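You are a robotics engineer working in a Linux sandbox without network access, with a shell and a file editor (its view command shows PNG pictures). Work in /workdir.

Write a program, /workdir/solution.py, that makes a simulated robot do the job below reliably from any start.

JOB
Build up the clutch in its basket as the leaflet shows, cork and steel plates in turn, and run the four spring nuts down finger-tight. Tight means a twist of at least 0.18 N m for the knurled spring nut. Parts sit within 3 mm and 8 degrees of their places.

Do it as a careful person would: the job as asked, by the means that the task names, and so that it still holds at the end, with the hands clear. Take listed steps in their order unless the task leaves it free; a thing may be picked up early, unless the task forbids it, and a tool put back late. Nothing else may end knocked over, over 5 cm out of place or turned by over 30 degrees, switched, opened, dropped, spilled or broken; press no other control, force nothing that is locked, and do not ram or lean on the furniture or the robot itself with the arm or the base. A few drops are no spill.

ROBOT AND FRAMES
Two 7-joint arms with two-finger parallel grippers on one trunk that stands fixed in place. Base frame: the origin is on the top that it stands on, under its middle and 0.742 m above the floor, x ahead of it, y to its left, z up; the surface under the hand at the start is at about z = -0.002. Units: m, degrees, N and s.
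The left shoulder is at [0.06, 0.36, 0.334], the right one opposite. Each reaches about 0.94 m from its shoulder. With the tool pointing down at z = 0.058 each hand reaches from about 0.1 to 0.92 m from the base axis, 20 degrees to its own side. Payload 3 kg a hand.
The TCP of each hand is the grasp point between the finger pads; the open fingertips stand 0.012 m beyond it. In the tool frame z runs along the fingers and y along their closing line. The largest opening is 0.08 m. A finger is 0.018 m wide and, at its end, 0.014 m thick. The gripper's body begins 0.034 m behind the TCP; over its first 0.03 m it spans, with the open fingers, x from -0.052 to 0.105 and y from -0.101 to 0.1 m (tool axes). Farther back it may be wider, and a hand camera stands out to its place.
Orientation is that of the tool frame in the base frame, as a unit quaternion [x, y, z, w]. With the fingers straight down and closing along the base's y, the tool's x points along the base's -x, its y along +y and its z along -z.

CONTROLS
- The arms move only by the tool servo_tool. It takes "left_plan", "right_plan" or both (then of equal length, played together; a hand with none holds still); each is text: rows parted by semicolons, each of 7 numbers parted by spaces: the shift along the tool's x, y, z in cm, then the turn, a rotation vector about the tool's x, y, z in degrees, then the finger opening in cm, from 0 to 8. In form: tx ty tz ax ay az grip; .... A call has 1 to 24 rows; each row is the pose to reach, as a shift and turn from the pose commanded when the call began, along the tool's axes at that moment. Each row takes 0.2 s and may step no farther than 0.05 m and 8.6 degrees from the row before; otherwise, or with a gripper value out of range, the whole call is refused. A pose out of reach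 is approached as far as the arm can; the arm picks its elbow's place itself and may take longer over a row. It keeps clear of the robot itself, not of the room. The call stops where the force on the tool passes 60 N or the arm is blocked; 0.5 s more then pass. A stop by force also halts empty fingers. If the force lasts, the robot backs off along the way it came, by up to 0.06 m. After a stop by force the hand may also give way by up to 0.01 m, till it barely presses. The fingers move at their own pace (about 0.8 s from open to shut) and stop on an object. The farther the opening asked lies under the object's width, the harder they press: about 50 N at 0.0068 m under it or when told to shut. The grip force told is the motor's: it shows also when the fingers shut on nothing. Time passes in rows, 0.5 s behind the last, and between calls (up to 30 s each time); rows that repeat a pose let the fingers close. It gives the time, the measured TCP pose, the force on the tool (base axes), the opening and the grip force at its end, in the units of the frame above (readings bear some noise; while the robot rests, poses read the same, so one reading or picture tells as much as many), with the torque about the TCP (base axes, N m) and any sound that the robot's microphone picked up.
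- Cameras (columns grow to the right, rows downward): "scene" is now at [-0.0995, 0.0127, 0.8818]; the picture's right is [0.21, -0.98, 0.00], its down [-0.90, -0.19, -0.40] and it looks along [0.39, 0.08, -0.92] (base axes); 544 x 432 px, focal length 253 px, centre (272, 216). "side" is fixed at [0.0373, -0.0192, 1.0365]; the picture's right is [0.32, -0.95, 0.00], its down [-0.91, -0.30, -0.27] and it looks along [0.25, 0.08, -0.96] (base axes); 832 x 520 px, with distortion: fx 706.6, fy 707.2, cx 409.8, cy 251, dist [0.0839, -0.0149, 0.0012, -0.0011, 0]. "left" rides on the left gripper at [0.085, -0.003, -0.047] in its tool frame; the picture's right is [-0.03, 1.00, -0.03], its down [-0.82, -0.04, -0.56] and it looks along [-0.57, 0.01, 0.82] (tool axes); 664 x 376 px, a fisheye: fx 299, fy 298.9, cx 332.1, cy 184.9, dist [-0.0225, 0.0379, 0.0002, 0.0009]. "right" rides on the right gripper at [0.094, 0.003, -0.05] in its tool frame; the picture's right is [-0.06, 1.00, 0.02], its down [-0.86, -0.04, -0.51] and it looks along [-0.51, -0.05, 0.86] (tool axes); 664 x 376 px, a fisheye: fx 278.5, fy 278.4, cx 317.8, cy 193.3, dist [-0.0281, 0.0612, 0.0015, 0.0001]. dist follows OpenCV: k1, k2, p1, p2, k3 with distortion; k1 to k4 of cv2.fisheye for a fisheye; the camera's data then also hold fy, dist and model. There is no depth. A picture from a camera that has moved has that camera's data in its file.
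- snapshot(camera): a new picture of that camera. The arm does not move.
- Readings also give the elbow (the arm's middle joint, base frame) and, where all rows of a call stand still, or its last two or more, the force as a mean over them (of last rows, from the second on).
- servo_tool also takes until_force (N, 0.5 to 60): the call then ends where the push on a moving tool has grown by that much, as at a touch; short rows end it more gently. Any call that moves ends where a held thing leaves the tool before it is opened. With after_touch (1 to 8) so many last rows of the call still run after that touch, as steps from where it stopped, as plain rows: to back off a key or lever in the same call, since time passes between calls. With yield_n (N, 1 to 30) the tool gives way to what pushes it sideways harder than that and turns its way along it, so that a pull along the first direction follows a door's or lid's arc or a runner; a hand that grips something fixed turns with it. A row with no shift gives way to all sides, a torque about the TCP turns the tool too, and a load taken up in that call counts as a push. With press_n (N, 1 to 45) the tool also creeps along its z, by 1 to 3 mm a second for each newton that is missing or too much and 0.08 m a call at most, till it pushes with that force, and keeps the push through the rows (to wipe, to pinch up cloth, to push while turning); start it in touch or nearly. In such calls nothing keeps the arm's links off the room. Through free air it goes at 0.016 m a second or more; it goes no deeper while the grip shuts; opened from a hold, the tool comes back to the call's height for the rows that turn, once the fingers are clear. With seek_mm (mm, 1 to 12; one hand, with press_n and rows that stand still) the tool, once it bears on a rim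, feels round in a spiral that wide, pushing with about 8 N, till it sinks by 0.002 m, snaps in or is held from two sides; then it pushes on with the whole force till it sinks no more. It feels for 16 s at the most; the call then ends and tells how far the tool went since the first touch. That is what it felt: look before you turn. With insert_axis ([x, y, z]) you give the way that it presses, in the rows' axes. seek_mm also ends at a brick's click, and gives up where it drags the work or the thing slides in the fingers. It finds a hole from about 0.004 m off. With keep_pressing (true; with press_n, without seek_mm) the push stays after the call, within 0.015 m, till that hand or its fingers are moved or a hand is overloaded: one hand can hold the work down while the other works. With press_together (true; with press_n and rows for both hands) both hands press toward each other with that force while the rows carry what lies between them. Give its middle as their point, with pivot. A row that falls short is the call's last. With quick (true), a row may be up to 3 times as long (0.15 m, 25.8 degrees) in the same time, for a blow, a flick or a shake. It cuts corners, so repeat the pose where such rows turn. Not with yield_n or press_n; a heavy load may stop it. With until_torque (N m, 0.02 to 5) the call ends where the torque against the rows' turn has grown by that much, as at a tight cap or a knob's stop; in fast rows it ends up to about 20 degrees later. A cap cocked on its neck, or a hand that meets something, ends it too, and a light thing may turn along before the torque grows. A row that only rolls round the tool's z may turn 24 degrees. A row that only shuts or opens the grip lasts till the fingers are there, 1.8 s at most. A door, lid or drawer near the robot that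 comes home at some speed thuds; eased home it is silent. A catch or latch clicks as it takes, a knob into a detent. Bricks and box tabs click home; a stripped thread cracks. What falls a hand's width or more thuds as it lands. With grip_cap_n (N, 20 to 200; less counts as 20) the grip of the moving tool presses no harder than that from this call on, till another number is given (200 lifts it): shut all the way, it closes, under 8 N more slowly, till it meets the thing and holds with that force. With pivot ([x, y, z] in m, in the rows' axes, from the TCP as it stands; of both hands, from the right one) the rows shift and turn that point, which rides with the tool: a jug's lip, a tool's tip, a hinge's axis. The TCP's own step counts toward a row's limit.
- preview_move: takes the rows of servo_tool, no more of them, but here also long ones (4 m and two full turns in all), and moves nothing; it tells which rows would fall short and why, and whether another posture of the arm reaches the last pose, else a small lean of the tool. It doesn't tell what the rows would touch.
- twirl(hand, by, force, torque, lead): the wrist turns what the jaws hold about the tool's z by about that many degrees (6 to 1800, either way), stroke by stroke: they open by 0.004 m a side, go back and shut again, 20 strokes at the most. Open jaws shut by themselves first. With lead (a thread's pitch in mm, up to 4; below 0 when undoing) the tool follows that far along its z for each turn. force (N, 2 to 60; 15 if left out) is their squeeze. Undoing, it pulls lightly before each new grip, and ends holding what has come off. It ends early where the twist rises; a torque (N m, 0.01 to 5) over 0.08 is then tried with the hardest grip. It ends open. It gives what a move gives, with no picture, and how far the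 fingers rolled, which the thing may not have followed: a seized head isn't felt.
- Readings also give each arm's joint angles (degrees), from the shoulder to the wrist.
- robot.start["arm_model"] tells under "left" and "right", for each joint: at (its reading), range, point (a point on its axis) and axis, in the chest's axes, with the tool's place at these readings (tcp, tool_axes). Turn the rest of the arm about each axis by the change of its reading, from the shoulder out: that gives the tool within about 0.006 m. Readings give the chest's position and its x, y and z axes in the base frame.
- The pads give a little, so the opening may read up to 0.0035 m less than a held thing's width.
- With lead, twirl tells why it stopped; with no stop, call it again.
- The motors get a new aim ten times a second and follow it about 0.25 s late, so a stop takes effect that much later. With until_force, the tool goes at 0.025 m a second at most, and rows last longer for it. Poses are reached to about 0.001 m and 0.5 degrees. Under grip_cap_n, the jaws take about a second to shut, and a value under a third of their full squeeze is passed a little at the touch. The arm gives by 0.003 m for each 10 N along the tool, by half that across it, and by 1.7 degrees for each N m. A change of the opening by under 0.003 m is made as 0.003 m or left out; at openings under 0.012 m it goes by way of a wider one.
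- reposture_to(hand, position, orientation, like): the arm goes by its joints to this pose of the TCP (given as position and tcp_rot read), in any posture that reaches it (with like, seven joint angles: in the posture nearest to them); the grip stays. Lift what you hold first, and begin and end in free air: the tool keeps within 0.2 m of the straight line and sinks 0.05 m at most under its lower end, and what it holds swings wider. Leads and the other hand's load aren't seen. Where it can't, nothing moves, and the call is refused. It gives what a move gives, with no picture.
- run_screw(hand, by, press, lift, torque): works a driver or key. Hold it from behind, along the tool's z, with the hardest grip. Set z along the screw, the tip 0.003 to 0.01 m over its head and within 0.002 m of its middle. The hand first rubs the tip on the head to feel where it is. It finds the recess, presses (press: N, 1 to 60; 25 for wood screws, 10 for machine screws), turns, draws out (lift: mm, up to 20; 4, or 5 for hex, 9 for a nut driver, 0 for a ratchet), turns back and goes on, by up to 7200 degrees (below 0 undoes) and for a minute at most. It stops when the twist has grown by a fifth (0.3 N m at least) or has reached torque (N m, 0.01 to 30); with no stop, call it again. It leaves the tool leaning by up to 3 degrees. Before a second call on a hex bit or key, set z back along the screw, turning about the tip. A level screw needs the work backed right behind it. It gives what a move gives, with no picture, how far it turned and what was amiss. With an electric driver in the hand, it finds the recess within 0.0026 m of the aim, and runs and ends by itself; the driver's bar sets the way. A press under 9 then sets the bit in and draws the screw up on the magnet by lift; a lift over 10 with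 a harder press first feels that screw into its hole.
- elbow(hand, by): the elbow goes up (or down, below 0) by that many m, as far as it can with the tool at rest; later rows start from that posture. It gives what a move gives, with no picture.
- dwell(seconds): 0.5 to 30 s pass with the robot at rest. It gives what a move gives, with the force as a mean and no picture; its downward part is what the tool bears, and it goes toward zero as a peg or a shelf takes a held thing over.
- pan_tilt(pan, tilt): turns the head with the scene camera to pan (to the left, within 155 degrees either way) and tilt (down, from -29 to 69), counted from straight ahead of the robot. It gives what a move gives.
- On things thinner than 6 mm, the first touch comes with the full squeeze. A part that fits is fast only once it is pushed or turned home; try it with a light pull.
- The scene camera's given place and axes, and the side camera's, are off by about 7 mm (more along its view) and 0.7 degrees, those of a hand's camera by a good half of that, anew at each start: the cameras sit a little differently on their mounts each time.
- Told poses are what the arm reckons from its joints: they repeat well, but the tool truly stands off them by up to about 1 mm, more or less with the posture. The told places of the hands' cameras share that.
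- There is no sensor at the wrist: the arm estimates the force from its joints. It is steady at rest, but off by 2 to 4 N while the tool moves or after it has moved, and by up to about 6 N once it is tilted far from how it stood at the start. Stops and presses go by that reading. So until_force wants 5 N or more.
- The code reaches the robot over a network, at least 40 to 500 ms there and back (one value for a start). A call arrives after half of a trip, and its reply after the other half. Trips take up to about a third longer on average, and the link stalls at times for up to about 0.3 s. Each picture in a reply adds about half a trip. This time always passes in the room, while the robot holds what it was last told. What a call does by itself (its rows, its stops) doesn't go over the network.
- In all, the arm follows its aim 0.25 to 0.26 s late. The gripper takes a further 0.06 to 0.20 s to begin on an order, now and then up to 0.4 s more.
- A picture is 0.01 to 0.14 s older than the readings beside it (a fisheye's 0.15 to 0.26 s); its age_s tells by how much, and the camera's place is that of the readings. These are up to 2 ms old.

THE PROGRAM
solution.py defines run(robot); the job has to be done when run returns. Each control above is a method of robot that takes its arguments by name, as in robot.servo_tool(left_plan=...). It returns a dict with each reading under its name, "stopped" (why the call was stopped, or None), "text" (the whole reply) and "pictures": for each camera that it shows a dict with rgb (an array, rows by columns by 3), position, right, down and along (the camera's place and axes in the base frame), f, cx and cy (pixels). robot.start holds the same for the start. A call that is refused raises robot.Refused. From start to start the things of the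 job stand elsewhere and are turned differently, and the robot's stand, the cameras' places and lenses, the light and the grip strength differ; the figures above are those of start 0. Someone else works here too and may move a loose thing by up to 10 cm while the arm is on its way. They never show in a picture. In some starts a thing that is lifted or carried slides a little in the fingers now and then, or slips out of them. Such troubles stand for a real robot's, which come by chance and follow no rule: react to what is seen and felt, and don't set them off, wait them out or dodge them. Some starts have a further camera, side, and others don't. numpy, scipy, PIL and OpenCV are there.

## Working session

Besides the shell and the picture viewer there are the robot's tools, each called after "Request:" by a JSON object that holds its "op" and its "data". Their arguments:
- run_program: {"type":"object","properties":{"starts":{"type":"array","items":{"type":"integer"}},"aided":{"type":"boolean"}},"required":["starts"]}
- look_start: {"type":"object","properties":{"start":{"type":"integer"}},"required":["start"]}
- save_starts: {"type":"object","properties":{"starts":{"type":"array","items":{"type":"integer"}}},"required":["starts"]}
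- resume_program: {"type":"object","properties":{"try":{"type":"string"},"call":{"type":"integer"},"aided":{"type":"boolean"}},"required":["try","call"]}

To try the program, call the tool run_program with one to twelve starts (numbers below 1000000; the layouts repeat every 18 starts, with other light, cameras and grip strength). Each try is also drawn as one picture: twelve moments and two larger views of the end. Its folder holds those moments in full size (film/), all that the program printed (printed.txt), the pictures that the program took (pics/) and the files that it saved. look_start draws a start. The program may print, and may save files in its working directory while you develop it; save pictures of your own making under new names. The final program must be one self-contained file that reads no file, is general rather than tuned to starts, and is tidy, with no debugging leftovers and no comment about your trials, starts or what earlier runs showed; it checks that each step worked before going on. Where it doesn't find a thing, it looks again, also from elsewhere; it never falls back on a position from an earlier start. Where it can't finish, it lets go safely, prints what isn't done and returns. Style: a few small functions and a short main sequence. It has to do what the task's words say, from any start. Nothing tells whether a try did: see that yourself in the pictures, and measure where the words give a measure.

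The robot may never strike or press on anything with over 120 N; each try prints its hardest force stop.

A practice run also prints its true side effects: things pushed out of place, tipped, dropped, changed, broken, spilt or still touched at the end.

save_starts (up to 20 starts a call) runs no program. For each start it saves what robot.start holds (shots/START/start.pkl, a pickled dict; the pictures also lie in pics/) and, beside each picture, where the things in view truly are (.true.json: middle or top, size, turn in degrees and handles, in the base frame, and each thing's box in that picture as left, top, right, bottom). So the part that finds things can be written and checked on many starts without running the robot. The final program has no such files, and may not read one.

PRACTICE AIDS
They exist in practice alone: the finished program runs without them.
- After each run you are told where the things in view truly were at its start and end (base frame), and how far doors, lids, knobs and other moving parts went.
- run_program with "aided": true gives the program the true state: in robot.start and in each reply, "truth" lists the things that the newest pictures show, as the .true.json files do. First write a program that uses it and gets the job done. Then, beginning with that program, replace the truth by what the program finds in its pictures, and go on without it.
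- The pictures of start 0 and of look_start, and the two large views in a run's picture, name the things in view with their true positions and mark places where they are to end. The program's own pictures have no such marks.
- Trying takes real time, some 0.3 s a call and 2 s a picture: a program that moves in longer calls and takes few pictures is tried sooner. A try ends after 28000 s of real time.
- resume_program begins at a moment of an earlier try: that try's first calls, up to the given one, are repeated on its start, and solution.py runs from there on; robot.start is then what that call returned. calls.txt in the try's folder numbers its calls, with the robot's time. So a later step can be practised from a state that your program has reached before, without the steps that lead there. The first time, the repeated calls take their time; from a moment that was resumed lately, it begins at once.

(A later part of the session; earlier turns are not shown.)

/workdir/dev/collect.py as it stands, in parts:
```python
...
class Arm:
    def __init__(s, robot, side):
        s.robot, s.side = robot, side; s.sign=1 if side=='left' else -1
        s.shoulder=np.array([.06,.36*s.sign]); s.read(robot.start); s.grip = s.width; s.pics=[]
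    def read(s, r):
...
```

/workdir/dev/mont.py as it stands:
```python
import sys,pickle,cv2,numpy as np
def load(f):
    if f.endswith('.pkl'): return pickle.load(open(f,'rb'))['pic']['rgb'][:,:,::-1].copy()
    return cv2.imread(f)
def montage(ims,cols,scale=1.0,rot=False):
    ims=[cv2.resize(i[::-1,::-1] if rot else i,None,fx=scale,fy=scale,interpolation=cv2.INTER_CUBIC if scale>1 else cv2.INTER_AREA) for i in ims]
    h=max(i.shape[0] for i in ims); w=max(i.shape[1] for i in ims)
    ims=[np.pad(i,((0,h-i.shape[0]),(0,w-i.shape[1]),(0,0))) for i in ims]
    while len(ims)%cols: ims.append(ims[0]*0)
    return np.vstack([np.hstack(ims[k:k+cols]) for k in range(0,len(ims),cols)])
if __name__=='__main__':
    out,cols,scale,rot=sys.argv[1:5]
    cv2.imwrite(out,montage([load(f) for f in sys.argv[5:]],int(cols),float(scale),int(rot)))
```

Request:
{"op": "run_program", "data": {"starts": [0,1,2,4]}}

```text
start 0: the program ran to its end; ended at 97 s after 43 calls; force stops 0; side effects: none; picture: runs/007_start0/film.png
truly, at the start (base frame, m): cork-lined plate middle [0.244, 0.252, 0.019], turned -91.0 degrees; toothed steel plate middle [0.251, -0.239, 0.018], turned -81.0 degrees; cork-lined plate middle [0.251, 0.387, 0.019], turned -85.0 degrees; toothed steel plate middle [0.362, -0.244, 0.018], turned -106.0 degrees; cork-lined plate middle [0.385, 0.37, 0.019], turned -89.0 degrees; pressure plate middle [0.376, 0.251, 0.025], turned -94.0 degrees; brass thrust button middle [0.424, 0.056, 0.008], turned 25.0 degrees; clutch spring middle [0.315, 0.118, 0.008], turned 43.0 degrees; clutch spring middle [0.165, 0.083, 0.008], turned 96.0 degrees; clutch spring middle [0.407, -0.006, 0.008], turned 95.0 degrees; clutch spring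 middle [0.228, -0.325, 0.008], turned -78.0 degrees; knurled spring nut middle [0.386, 0.147, 0.004], turned 120.0 degrees; knurled spring nut middle [0.131, -0.199, 0.004], turned 5.0 degrees; knurled spring nut middle [0.439, 0.12, 0.004], turned 47.0 degrees; knurled spring nut middle [0.373, -0.075, 0.018], turned -105.0 degrees; clutch pack leaflet middle [0.572, 0.084, 0.138], turned -91.0 degrees
truly, at the end (base frame, m): cork-lined plate middle [0.244, 0.252, 0.019], turned -91.0 degrees; toothed steel plate middle [0.251, -0.239, 0.018], turned -81.0 degrees; cork-lined plate middle [0.251, 0.387, 0.019], turned -85.0 degrees; toothed steel plate middle [0.362, -0.244, 0.018], turned -106.0 degrees; cork-lined plate middle [0.385, 0.37, 0.019], turned -89.0 degrees; pressure plate middle [0.376, 0.251, 0.025], turned -94.0 degrees; brass thrust button middle [0.424, 0.056, 0.008], turned 25.0 degrees; clutch spring middle [0.315, 0.118, 0.008], turned 43.0 degrees; clutch spring middle [0.165, 0.083, 0.008], turned 96.0 degrees; clutch spring middle [0.407, -0.006, 0.008], turned 95.0 degrees; clutch spring middle [0.228, -0.325, 0.008], turned -78.0 degrees; knurled spring nut middle [0.386, 0.147, 0.004], turned 120.0 degrees; knurled spring nut middle [0.131, -0.199, 0.004], turned 5.0 degrees; knurled spring nut middle [0.439, 0.12, 0.004], turned 47.0 degrees; knurled spring nut middle [0.373, -0.075, 0.018], turned -105.0 degrees; clutch pack leaflet middle [0.572, 0.084, 0.138], turned -91.0 degrees
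left 1.0 [ 0.7 -0.3  0.6] [ 0.   -0.11 -0.11] [4.2, -0.5, 3.4, 109.0, 0.0, 71.4, 7.7] None
left 1.0 [-1.1 -0.2  0.2] [-0.21 -0.09 -0.08] [-25.8, -44.1, -21.0, 148.4, -14.8, 74.4, 7.8] None
right 1.0 [ 0.1 -0.5  0. ] [0.   0.   0.11] [17.0, -21.9, 7.5, 131.3, 3.0, 70.5, 22.9] None
right 1.0 [-1.6  0.5  0.1] [ 0.11 -0.04 -0.03] [-18.2, -46.6, -26.8, 148.2, -19.7, 76.0, 12.6] None
left 0.5 [ 0.3  0.5 -1.6] [0.25 0.15 0.07] [5.2, -19.4, 0.7, 149.8, 2.3, 71.7, 4.8] None
left 0.6 [-0.1  0.  -0.3] [ 0.09 -0.14 -0.09] [7.5, -32.6, 21.3, 166.7, 29.5, 47.0, 74.7] None
left 0.8 [0.6 0.3 0.6] [0.03 0.29 0.23] [23.2, -19.8, 21.3, 149.4, 19.8, 62.1, 31.6] None
left 1 [ 0.4 -0.1  0.3] [ 0.06  0.15 -0.31] [37.4, -8.6, 14.6, 150.5, -4.4, 37.3, -94.9] None
left 1.2 [-0.3 -0.1  0. ] [-0.41 -0.24  0.16] [35.5, -10.6, 21.2, 148.4, 5.8, 41.2, -37.8] None
left 1.5 [-0.2  0.  -0.4] [0.23 0.16 0.01] [45.4, 23.4, 26.8, 104.9, -15.0, 64.7, -11.1] None
left 2 [0.8 0.4 0.2] [ 0.13 -0.4  -0.1 ] [31.9, -4.1, 18.7, 155.7, -30.8, 21.1, 78.8] None
left 3 [-0.6 -0.4 -0.2] [-0.25  0.19  0.05] [44.1, -6.1, 10.8, 156.4, 4.1, 34.5, 6.3] None
left -1 [-0.3  0.3  0.3] [ 0.03 -0.15  0.08] [37.6, -8.2, 17.7, 160.0, 15.8, 27.7, 86.2] None
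left 1.0 [ 0.3 -0.2 -0.2] [0.   0.34 0.  ] [44.0, -20.4, 8.4, 153.2, 4.3, 47.2, 48.9] None
left 1.0 [-0.4 -0.8  0.5] [ 0.15 -0.06  0.03] [-6.7, -51.5, -34.8, 147.4, -27.2, 79.5, 20.1] None
right 0.5 [ 0.5  0.  -0.4] [-0.18  0.26 -0.32] [15.5, -19.7, -9.5, 149.6, -0.6, 71.9, 7.9] None
right 0.6 [ 0.  -0.4  0.1] [ 0.03 -0.36  0.  ] [15.4, -31.7, 12.4, 167.4, 23.5, 44.9, 79.2] None
right 0.8 [-0.5  0.2 -0.2] [0.16 0.17 0.33] [32.5, -19.0, 12.4, 149.8, 16.7, 60.9, 33.8] None
right 1 [ 0.  -0.1  0.6] [-0.04  0.14 -0.16] [44.9, -8.5, 7.0, 150.5, -6.3, 37.5, -92.9] None
right 1.2 [ 0.2 -0.4 -0.9] [-0.   -0.16  0.  ] [42.8, -10.0, 13.7, 148.2, 3.3, 41.4, -36.1] None
right 1.5 [ 0.   0.1 -0.2] [-0.23  0.    0.  ] [54.9, 21.9, 16.2, 105.0, -10.5, 63.9, -14.1] None
right 2 [ 0.1 -0.1 -0.4] [-0.01 -0.17  0.11] [42.6, -3.9, 7.9, 155.7, -32.1, 21.3, 79.7] None
right 3 [-0.4  0.   0.2] [ 0.1   0.25 -0.19] [53.4, -6.1, 1.2, 156.4, 2.1, 34.7, 7.9] None
right -1 [ 0.2  0.6 -0.5] [-0.04  0.1   0.19] [46.2, -7.6, 8.4, 159.8, 13.2, 27.6, 87.7] None
right 1.0 [ 0.  -0.3  0.4] [ 0.23  0.11 -0.34] [51.2, -20.5, 1.0, 153.5, 0.7, 46.9, 52.0] None

start 1: the program crashed; ended at 0 s after 1 calls; force stops 0; side effects: none; picture: runs/007_start1/film.png
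truly, at the start (base frame, m): cork-lined plate middle [0.242, 0.199, 0.019], turned -83.0 degrees; toothed steel plate middle [0.275, -0.298, 0.018], turned -84.0 degrees; cork-lined plate middle [0.243, 0.337, 0.019], turned -96.0 degrees; toothed steel plate middle [0.429, -0.289, 0.018], turned -94.0 degrees; cork-lined plate middle [0.368, 0.335, 0.019], turned -87.0 degrees; pressure plate middle [0.385, 0.188, 0.026], turned -78.0 degrees; brass thrust button middle [0.439, -0.046, 0.009], turned 6.0 degrees; clutch spring middle [0.342, 0.043, 0.009], turned 75.0 degrees; clutch spring middle [0.396, 0.112, 0.009], turned -18.0 degrees; clutch spring middle [0.294, -0.146, 0.024], turned -11.0 degrees; clutch spring middle [0.154, -0.119, 0.009], turned 170.0 degrees; knurled spring nut middle [0.419, -0.019, 0.004], turned 53.0 degrees; knurled spring nut middle [0.331, -0.071, 0.004], turned -32.0 degrees; knurled spring nut middle [0.514, -0.233, 0.004], turned 133.0 degrees; knurled spring nut middle [0.22, -0.074, 0.004], turned 179.0 degrees; clutch pack leaflet middle [0.579, 0.094, 0.122], turned -87.0 degrees
truly, at the end (base frame, m): cork-lined plate middle [0.242, 0.199, 0.019], turned -83.0 degrees; toothed steel plate middle [0.275, -0.298, 0.018], turned -84.0 degrees; cork-lined plate middle [0.243, 0.337, 0.019], turned -96.0 degrees; toothed steel plate middle [0.429, -0.289, 0.018], turned -94.0 degrees; cork-lined plate middle [0.368, 0.335, 0.019], turned -87.0 degrees; pressure plate middle [0.385, 0.188, 0.026], turned -78.0 degrees; brass thrust button middle [0.439, -0.046, 0.009], turned 6.0 degrees; clutch spring middle [0.342, 0.043, 0.009], turned 75.0 degrees; clutch spring middle [0.396, 0.112, 0.009], turned -18.0 degrees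; clutch spring middle [0.294, -0.146, 0.024], turned -11.0 degrees; clutch spring middle [0.154, -0.119, 0.009], turned 170.0 degrees; knurled spring nut middle [0.419, -0.019, 0.004], turned 53.0 degrees; knurled spring nut middle [0.331, -0.071, 0.004], turned -32.0 degrees; knurled spring nut middle [0.514, -0.233, 0.004], turned 133.0 degrees; knurled spring nut middle [0.22, -0.074, 0.004], turned 179.0 degrees; clutch pack leaflet middle [0.579, 0.094, 0.122], turned -87.0 degrees
Traceback (most recent call last):
  File "solution.py", line 44, in run
    A.go([*A.p[:2],.4],A.R); A.go([.27,.62*A.sign,.38],down(45*A.sign))
    ~~~~^^^^^^^^^^^^^^^^^^^
  File "solution.py", line 36, in go
    s.play(poses)
    ~~~~~~^^^^^^^
  File "solution.py", line 21, in play
    r=s.read(s.robot.servo_tool(**{s.side + '_plan': '; '.join(' '.join('%.4f' % v for v in r) for r in rows)}, **kw))
             ~~~~~~~~~~~~~~~~~~^^^^^^^^^^^^^^^^^^^^^^^^^^^^^^^^^^^^^^^^^^^^^^^^^^^^^^^^^^^^^^^^^^^^^^^^^^^^^^^^^^^^^^
Refused: 8.01 is not a number from 0 to 8

start 2: the program ran to its end; ended at 91 s after 43 calls; force stops 0; side effects: none; picture: runs/007_start2/film.png
truly, at the start (base frame, m): cork-lined plate middle [0.275, 0.19, 0.014], turned -100.0 degrees; toothed steel plate middle [0.244, -0.284, 0.013], turned -103.0 degrees; cork-lined plate middle [0.289, 0.342, 0.014], turned -82.0 degrees; toothed steel plate middle [0.394, -0.292, 0.013], turned -98.0 degrees; cork-lined plate middle [0.44, 0.332, 0.014], turned -80.0 degrees; pressure plate middle [0.427, 0.182, 0.021], turned -96.0 degrees; brass thrust button middle [0.068, -0.115, 0.004], turned -77.0 degrees; clutch spring middle [0.128, 0.063, 0.004], turned 151.0 degrees; clutch spring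 middle [0.302, -0.18, 0.019], turned -48.0 degrees; clutch spring middle [0.456, -0.19, 0.004], turned -26.0 degrees; clutch spring middle [0.147, -0.045, 0.004], turned 69.0 degrees; knurled spring nut middle [0.363, 0.017, -0.001], turned 19.0 degrees; knurled spring nut middle [0.409, -0.045, -0.001], turned 40.0 degrees; knurled spring nut middle [0.341, 0.107, -0.001], turned -27.0 degrees; knurled spring nut middle [0.386, -0.383, -0.001], turned 84.0 degrees; clutch pack leaflet middle [0.591, -0.082, 0.129], turned -95.0 degrees
truly, at the end (base frame, m): cork-lined plate middle [0.275, 0.19, 0.014], turned -100.0 degrees; toothed steel plate middle [0.244, -0.284, 0.013], turned -103.0 degrees; cork-lined plate middle [0.289, 0.342, 0.014], turned -82.0 degrees; toothed steel plate middle [0.394, -0.292, 0.013], turned -98.0 degrees; cork-lined plate middle [0.44, 0.332, 0.014], turned -80.0 degrees; pressure plate middle [0.427, 0.182, 0.021], turned -96.0 degrees; brass thrust button middle [0.068, -0.115, 0.004], turned -77.0 degrees; clutch spring middle [0.128, 0.063, 0.004], turned 151.0 degrees; clutch spring middle [0.302, -0.18, 0.019], turned -48.0 degrees; clutch spring middle [0.456, -0.19, 0.004], turned -26.0 degrees; clutch spring middle [0.147, -0.045, 0.004], turned 69.0 degrees; knurled spring nut middle [0.363, 0.017, -0.001], turned 19.0 degrees; knurled spring nut middle [0.409, -0.045, -0.001], turned 40.0 degrees; knurled spring nut middle [0.341, 0.107, -0.001], turned -27.0 degrees; knurled spring nut middle [0.386, -0.383, -0.001], turned 84.0 degrees; clutch pack leaflet middle [0.591, -0.082, 0.129], turned -95.0 degrees
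left 1.0 [-0.1  0.1 -0.4] [ 0.   -0.11  0.  ] [11.6, 12.8, 6.0, 91.9, -1.4, 75.2, 17.8] None
left 1.0 [-0.4  0.4  0.9] [-0.04  0.11 -0.08] [-22.4, -44.8, -23.4, 148.0, -17.0, 75.1, 10.0] None
right 1.0 [-0.4 -0.2  0.4] [ 0.   -0.23  0.  ] [-1.0, -19.0, 4.3, 128.7, 1.5, 70.0, 2.5] None
right 1.0 [ 0.1 -0.2  0.6] [0.03 0.36 0.08] [-29.1, -43.0, -18.0, 148.2, -12.9, 74.0, 6.1] None
left 0.5 [ 1.  -0.7 -0.4] [0.13 0.26 0.09] [9.8, -19.4, -3.8, 149.6, 1.2, 71.8, 6.0] None
left 0.6 [-0.3  0.5  0.2] [ 0.03 -0.46 -0.16] [11.0, -32.4, 17.5, 167.2, 26.9, 45.9, 76.6] None
left 0.8 [ 0.8 -0.4  0.6] [-0.08  0.29  0.24] [27.2, -19.2, 17.4, 149.3, 18.4, 61.7, 32.8] None
left 1 [0.  0.2 0.3] [ 0.12 -0.07 -0.31] [40.6, -8.6, 11.5, 150.6, -5.6, 37.3, -93.9] None
left 1.2 [ 0.4 -0.3 -0.2] [-0.08  0.24  0.32] [38.6, -10.0, 17.9, 148.0, 5.0, 41.8, -37.1] None
left 1.5 [-0.8  0.1  0.5] [ 0.06 -0.33  0.05] [50.4, 22.2, 21.3, 105.3, -12.7, 63.9, -12.5] None
left 2 [ 0.7 -0.2 -1.3] [-0.18  0.18 -0.37] [37.8, -3.7, 12.7, 155.7, -30.5, 20.9, 78.1] None
left 3 [ 0.  -0.6  0.5] [-0.01 -0.16  0.39] [48.6, -6.1, 6.1, 156.4, 2.5, 34.6, 7.9] None
left -1 [-0.2  0.3  0.2] [-0.02 -0.04  0.07] [42.0, -7.9, 12.9, 160.1, 14.6, 27.5, 86.9] None
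left 1.0 [-0.1 -0.4  0. ] [ 0.   -0.11 -0.46] [47.3, -20.4, 5.1, 153.5, 2.3, 46.9, 50.2] None
left 1.0 [-1.5 -0.3  0.3] [0.21 0.09 0.28] [-4.4, -52.8, -36.5, 147.2, -28.8, 80.8, 22.0] None
right 0.5 [ 1.   0.6 -0.3] [ 0.05 -0.1  -0.36] [1.7, -19.6, 4.1, 149.7, 3.7, 71.7, 3.8] None
right 0.6 [ 0.  -0.6  0.1] [-0.18 -0.08  0.19] [4.6, -33.3, 24.4, 166.5, 31.5, 48.0, 73.1] None
right 0.8 [-1.3 -0.2  0.8] [ 0.04 -0.05  0.34] [20.4, -20.6, 24.5, 149.5, 20.9, 62.4, 30.4] None
right 1 [ 0.4 -0.3 -0.6] [ 0.17 -0.03 -0.51] [34.7, -8.8, 17.4, 150.8, -3.9, 36.8, -94.4] None
right 1.2 [ 0.2 -0.1  0.2] [-0.  -0.   0.4] [33.0, -10.6, 23.7, 148.0, 6.3, 41.9, -38.7] None
right 1.5 [0.1 0.5 0.2] [ 0.1   0.15 -0.09] [43.6, 23.7, 28.8, 104.9, -15.8, 64.6, -10.6] None
right 2 [ 0.6 -0.4  0.1] [-0.33  0.18 -0.16] [29.8, -4.2, 21.1, 155.6, -29.0, 21.7, 77.4] None
right 3 [-0.7 -0.4  0.1] [ 0.22 -0.32 -0.03] [42.1, -6.4, 12.9, 156.8, 3.7, 34.1, 6.7] None
right -1 [ 0.5 -0.3  0. ] [-0.25  0.18  0.2 ] [35.8, -8.0, 19.3, 159.6, 16.2, 28.3, 85.4] None
right 1.0 [-0.7  0.   0.4] [0.46 0.   0.23] [41.1, -21.1, 11.5, 153.7, 5.9, 46.8, 47.7] None

start 4: the program ran to its end; ended at 87 s after 43 calls; force stops 0; side effects: none; picture: runs/007_start4/film.png
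truly, at the start (base frame, m): cork-lined plate middle [0.301, 0.194, 0.017], turned -90.0 degrees; toothed steel plate middle [0.242, -0.297, 0.016], turned -92.0 degrees; cork-lined plate middle [0.305, 0.344, 0.017], turned -102.0 degrees; toothed steel plate middle [0.399, -0.316, 0.016], turned -109.0 degrees; cork-lined plate middle [0.445, 0.293, 0.017], turned -101.0 degrees; pressure plate middle [0.436, 0.174, 0.024], turned -101.0 degrees; brass thrust button middle [0.412, 0.026, 0.007], turned 7.0 degrees; clutch spring middle [0.243, -0.378, 0.007], turned -22.0 degrees; clutch spring middle [0.388, -0.23, 0.004], turned -6.0 degrees; clutch spring middle [0.287, -0.086, 0.007], turned -81.0 degrees; clutch spring middle [0.178, -0.049, 0.007], turned 180.0 degrees; knurled spring nut middle [0.163, -0.2, 0.002], turned -137.0 degrees; knurled spring nut middle [0.136, -0.16, 0.002], turned 74.0 degrees; knurled spring nut middle [0.155, 0.097, 0.002], turned 162.0 degrees; knurled spring nut middle [0.146, -0.003, 0.002], turned -6.0 degrees; clutch pack leaflet middle [0.604, -0.051, 0.135], turned -98.0 degrees
truly, at the end (base frame, m): cork-lined plate middle [0.301, 0.194, 0.017], turned -90.0 degrees; toothed steel plate middle [0.242, -0.297, 0.016], turned -92.0 degrees; cork-lined plate middle [0.305, 0.344, 0.017], turned -102.0 degrees; toothed steel plate middle [0.399, -0.316, 0.016], turned -109.0 degrees; cork-lined plate middle [0.445, 0.293, 0.017], turned -101.0 degrees; pressure plate middle [0.436, 0.174, 0.024], turned -101.0 degrees; brass thrust button middle [0.412, 0.026, 0.007], turned 7.0 degrees; clutch spring middle [0.243, -0.378, 0.007], turned -22.0 degrees; clutch spring middle [0.388, -0.23, 0.004], turned -6.0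 degrees; clutch spring middle [0.287, -0.086, 0.007], turned -81.0 degrees; clutch spring middle [0.178, -0.049, 0.007], turned 180.0 degrees; knurled spring nut middle [0.163, -0.2, 0.002], turned -137.0 degrees; knurled spring nut middle [0.136, -0.16, 0.002], turned 74.0 degrees; knurled spring nut middle [0.155, 0.097, 0.002], turned 162.0 degrees; knurled spring nut middle [0.146, -0.003, 0.002], turned -6.0 degrees; clutch pack leaflet middle [0.604, -0.051, 0.135], turned -98.0 degrees
left 1.0 [-0.2  0.1  0.2] [-0.11 -0.23  0.  ] [16.2, 13.2, 3.9, 91.3, -0.9, 75.3, 20.3] None
left 1.0 [ 0.2 -0.4  2. ] [ 0.04 -0.11  0.18] [-18.4, -46.3, -26.3, 147.9, -19.4, 76.0, 12.7] None
right 1.0 [ 0.5 -0.2  0.3] [ 0.   -0.23  0.  ] [-0.2, -28.4, 12.3, 136.4, 6.1, 71.4, 8.7] None
right 1.0 [0.  0.  0.6] [-0.17  0.19 -0.18] [-30.3, -42.9, -17.1, 148.5, -12.2, 73.6, 5.7] None
left 0.5 [-1.3  0.  -1. ] [-0.02  0.37 -0.11] [14.3, -19.8, -8.2, 149.9, -0.2, 71.9, 7.0] None
left 0.6 [-0.3  0.1  0. ] [-0.15 -0.03 -0.28] [14.4, -31.7, 13.6, 167.2, 24.4, 45.3, 78.3] None
left 0.8 [ 0.6 -0.5 -0.4] [ 0.01 -0.18  0.11] [32.7, -18.9, 12.3, 149.8, 16.3, 60.7, 34.5] None
left 1 [ 0.1 -0.1 -0.4] [0.29 0.09 0.17] [44.9, -8.2, 7.1, 150.3, -6.7, 37.7, -92.6] None
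left 1.2 [-0.1  0.6  0.3] [-0.24 -0.24 -0.16] [42.9, -10.2, 13.6, 148.4, 3.6, 41.3, -36.5] None
left 1.5 [ 0.6 -0.6 -0.9] [ 0.3   0.41 -0.05] [53.8, 22.4, 17.3, 104.5, -10.5, 64.4, -14.2] None
left 2 [-0.9  0.6 -0.3] [-0.11 -0.06 -0.01] [41.5, -4.0, 9.0, 155.8, -31.3, 21.3, 79.2] None
left 3 [-0.1 -0.6 -0.1] [-0.19  0.04  0.19] [52.4, -6.0, 2.2, 156.4, 2.2, 34.5, 7.9] None
left -1 [ 0.   0.6 -0.4] [ 0.19  0.04 -0.04] [45.2, -7.8, 9.4, 160.1, 13.3, 27.5, 87.9] None
left 1.0 [ 0.3 -0.2  1.2] [-0.11 -0.11 -0.  ] [50.3, -20.6, 2.0, 153.5, 0.9, 46.9, 51.5] None
left 1.0 [-1.   0.2 -0.1] [0.11 0.04 0.03] [-1.1, -54.5, -38.6, 146.9, -30.9, 82.1, 23.8] None
right 0.5 [-1.5  1.3  0.7] [0.04 0.26 0.23] [0.7, -19.9, 5.3, 149.9, 4.1, 72.1, 3.2] None
right 0.6 [ 0.4 -0.2  0. ] [-0.   -0.19 -0.08] [3.6, -33.5, 25.4, 166.5, 32.5, 48.0, 72.8] None
right 0.8 [-0.4 -0.4  0.3] [ 0.01 -0.18  0.11] [19.2, -20.7, 25.6, 149.6, 21.3, 62.3, 30.2] None
right 1 [ 0.1  0.3 -0.2] [ 0.07  0.12 -0.05] [33.8, -8.8, 18.4, 150.6, -3.5, 37.1, -95.2] None
right 1.2 [-0.1  0.2 -0.4] [ 0.24 -0.08 -0.16] [32.0, -10.7, 24.7, 148.1, 6.7, 41.6, -38.4] None
right 1.5 [ 0.  -0.1 -0.4] [-0.07  0.18  0.15] [42.7, 23.9, 29.8, 104.9, -16.2, 64.9, -10.5] None
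right 2 [-0.1 -0.6  1.7] [ 0.13 -0.06 -0.1 ] [28.8, -4.6, 22.1, 156.0, -28.7, 21.1, 77.4] None
right 3 [-0.6  0.  -0.9] [-0.38 -0.07  0.09] [41.0, -6.0, 14.1, 156.3, 3.6, 34.7, 6.8] None
right -1 [ 0.2 -0.5  0. ] [-0.04  0.1   0.14] [35.0, -8.1, 20.3, 159.8, 16.7, 28.0, 85.2] None
right 1.0 [0.4 0.1 0.5] [ 0.23  0.   -0.11] [38.0, -21.1, 14.5, 153.4, 7.2, 47.2, 46.8] None
```

```bash
cd /workdir
cat > /tmp/a.py <<'E'
import sys; sys.path.insert(0,'dev')
from cam0 import *
from mont import montage
S=pickle.load(open('runs/007_start4/survey.pkl','rb'))
cv2.imwrite('v/a.png',montage([d['pic']['rgb'][:,:,::-1] for d in S['left'][:3]+S['right']],3,0.85,True))
E
python /tmp/a.py
sed -i 's/s.grip = s.width; s.pics/s.grip = 0.08; s.pics/; s/^        print(s.side,wig\(.*\))$/        print(s.side,wig\1,file=open("log.txt","a"))/' dev/collect.py; grep -n 'log.txt' dev/collect.py | cut -c1-60; cp dev/collect.py solution.py
```

```text
37:        print(s.side,wig,np.round((s.p-p)*1000,1),np.roun
```

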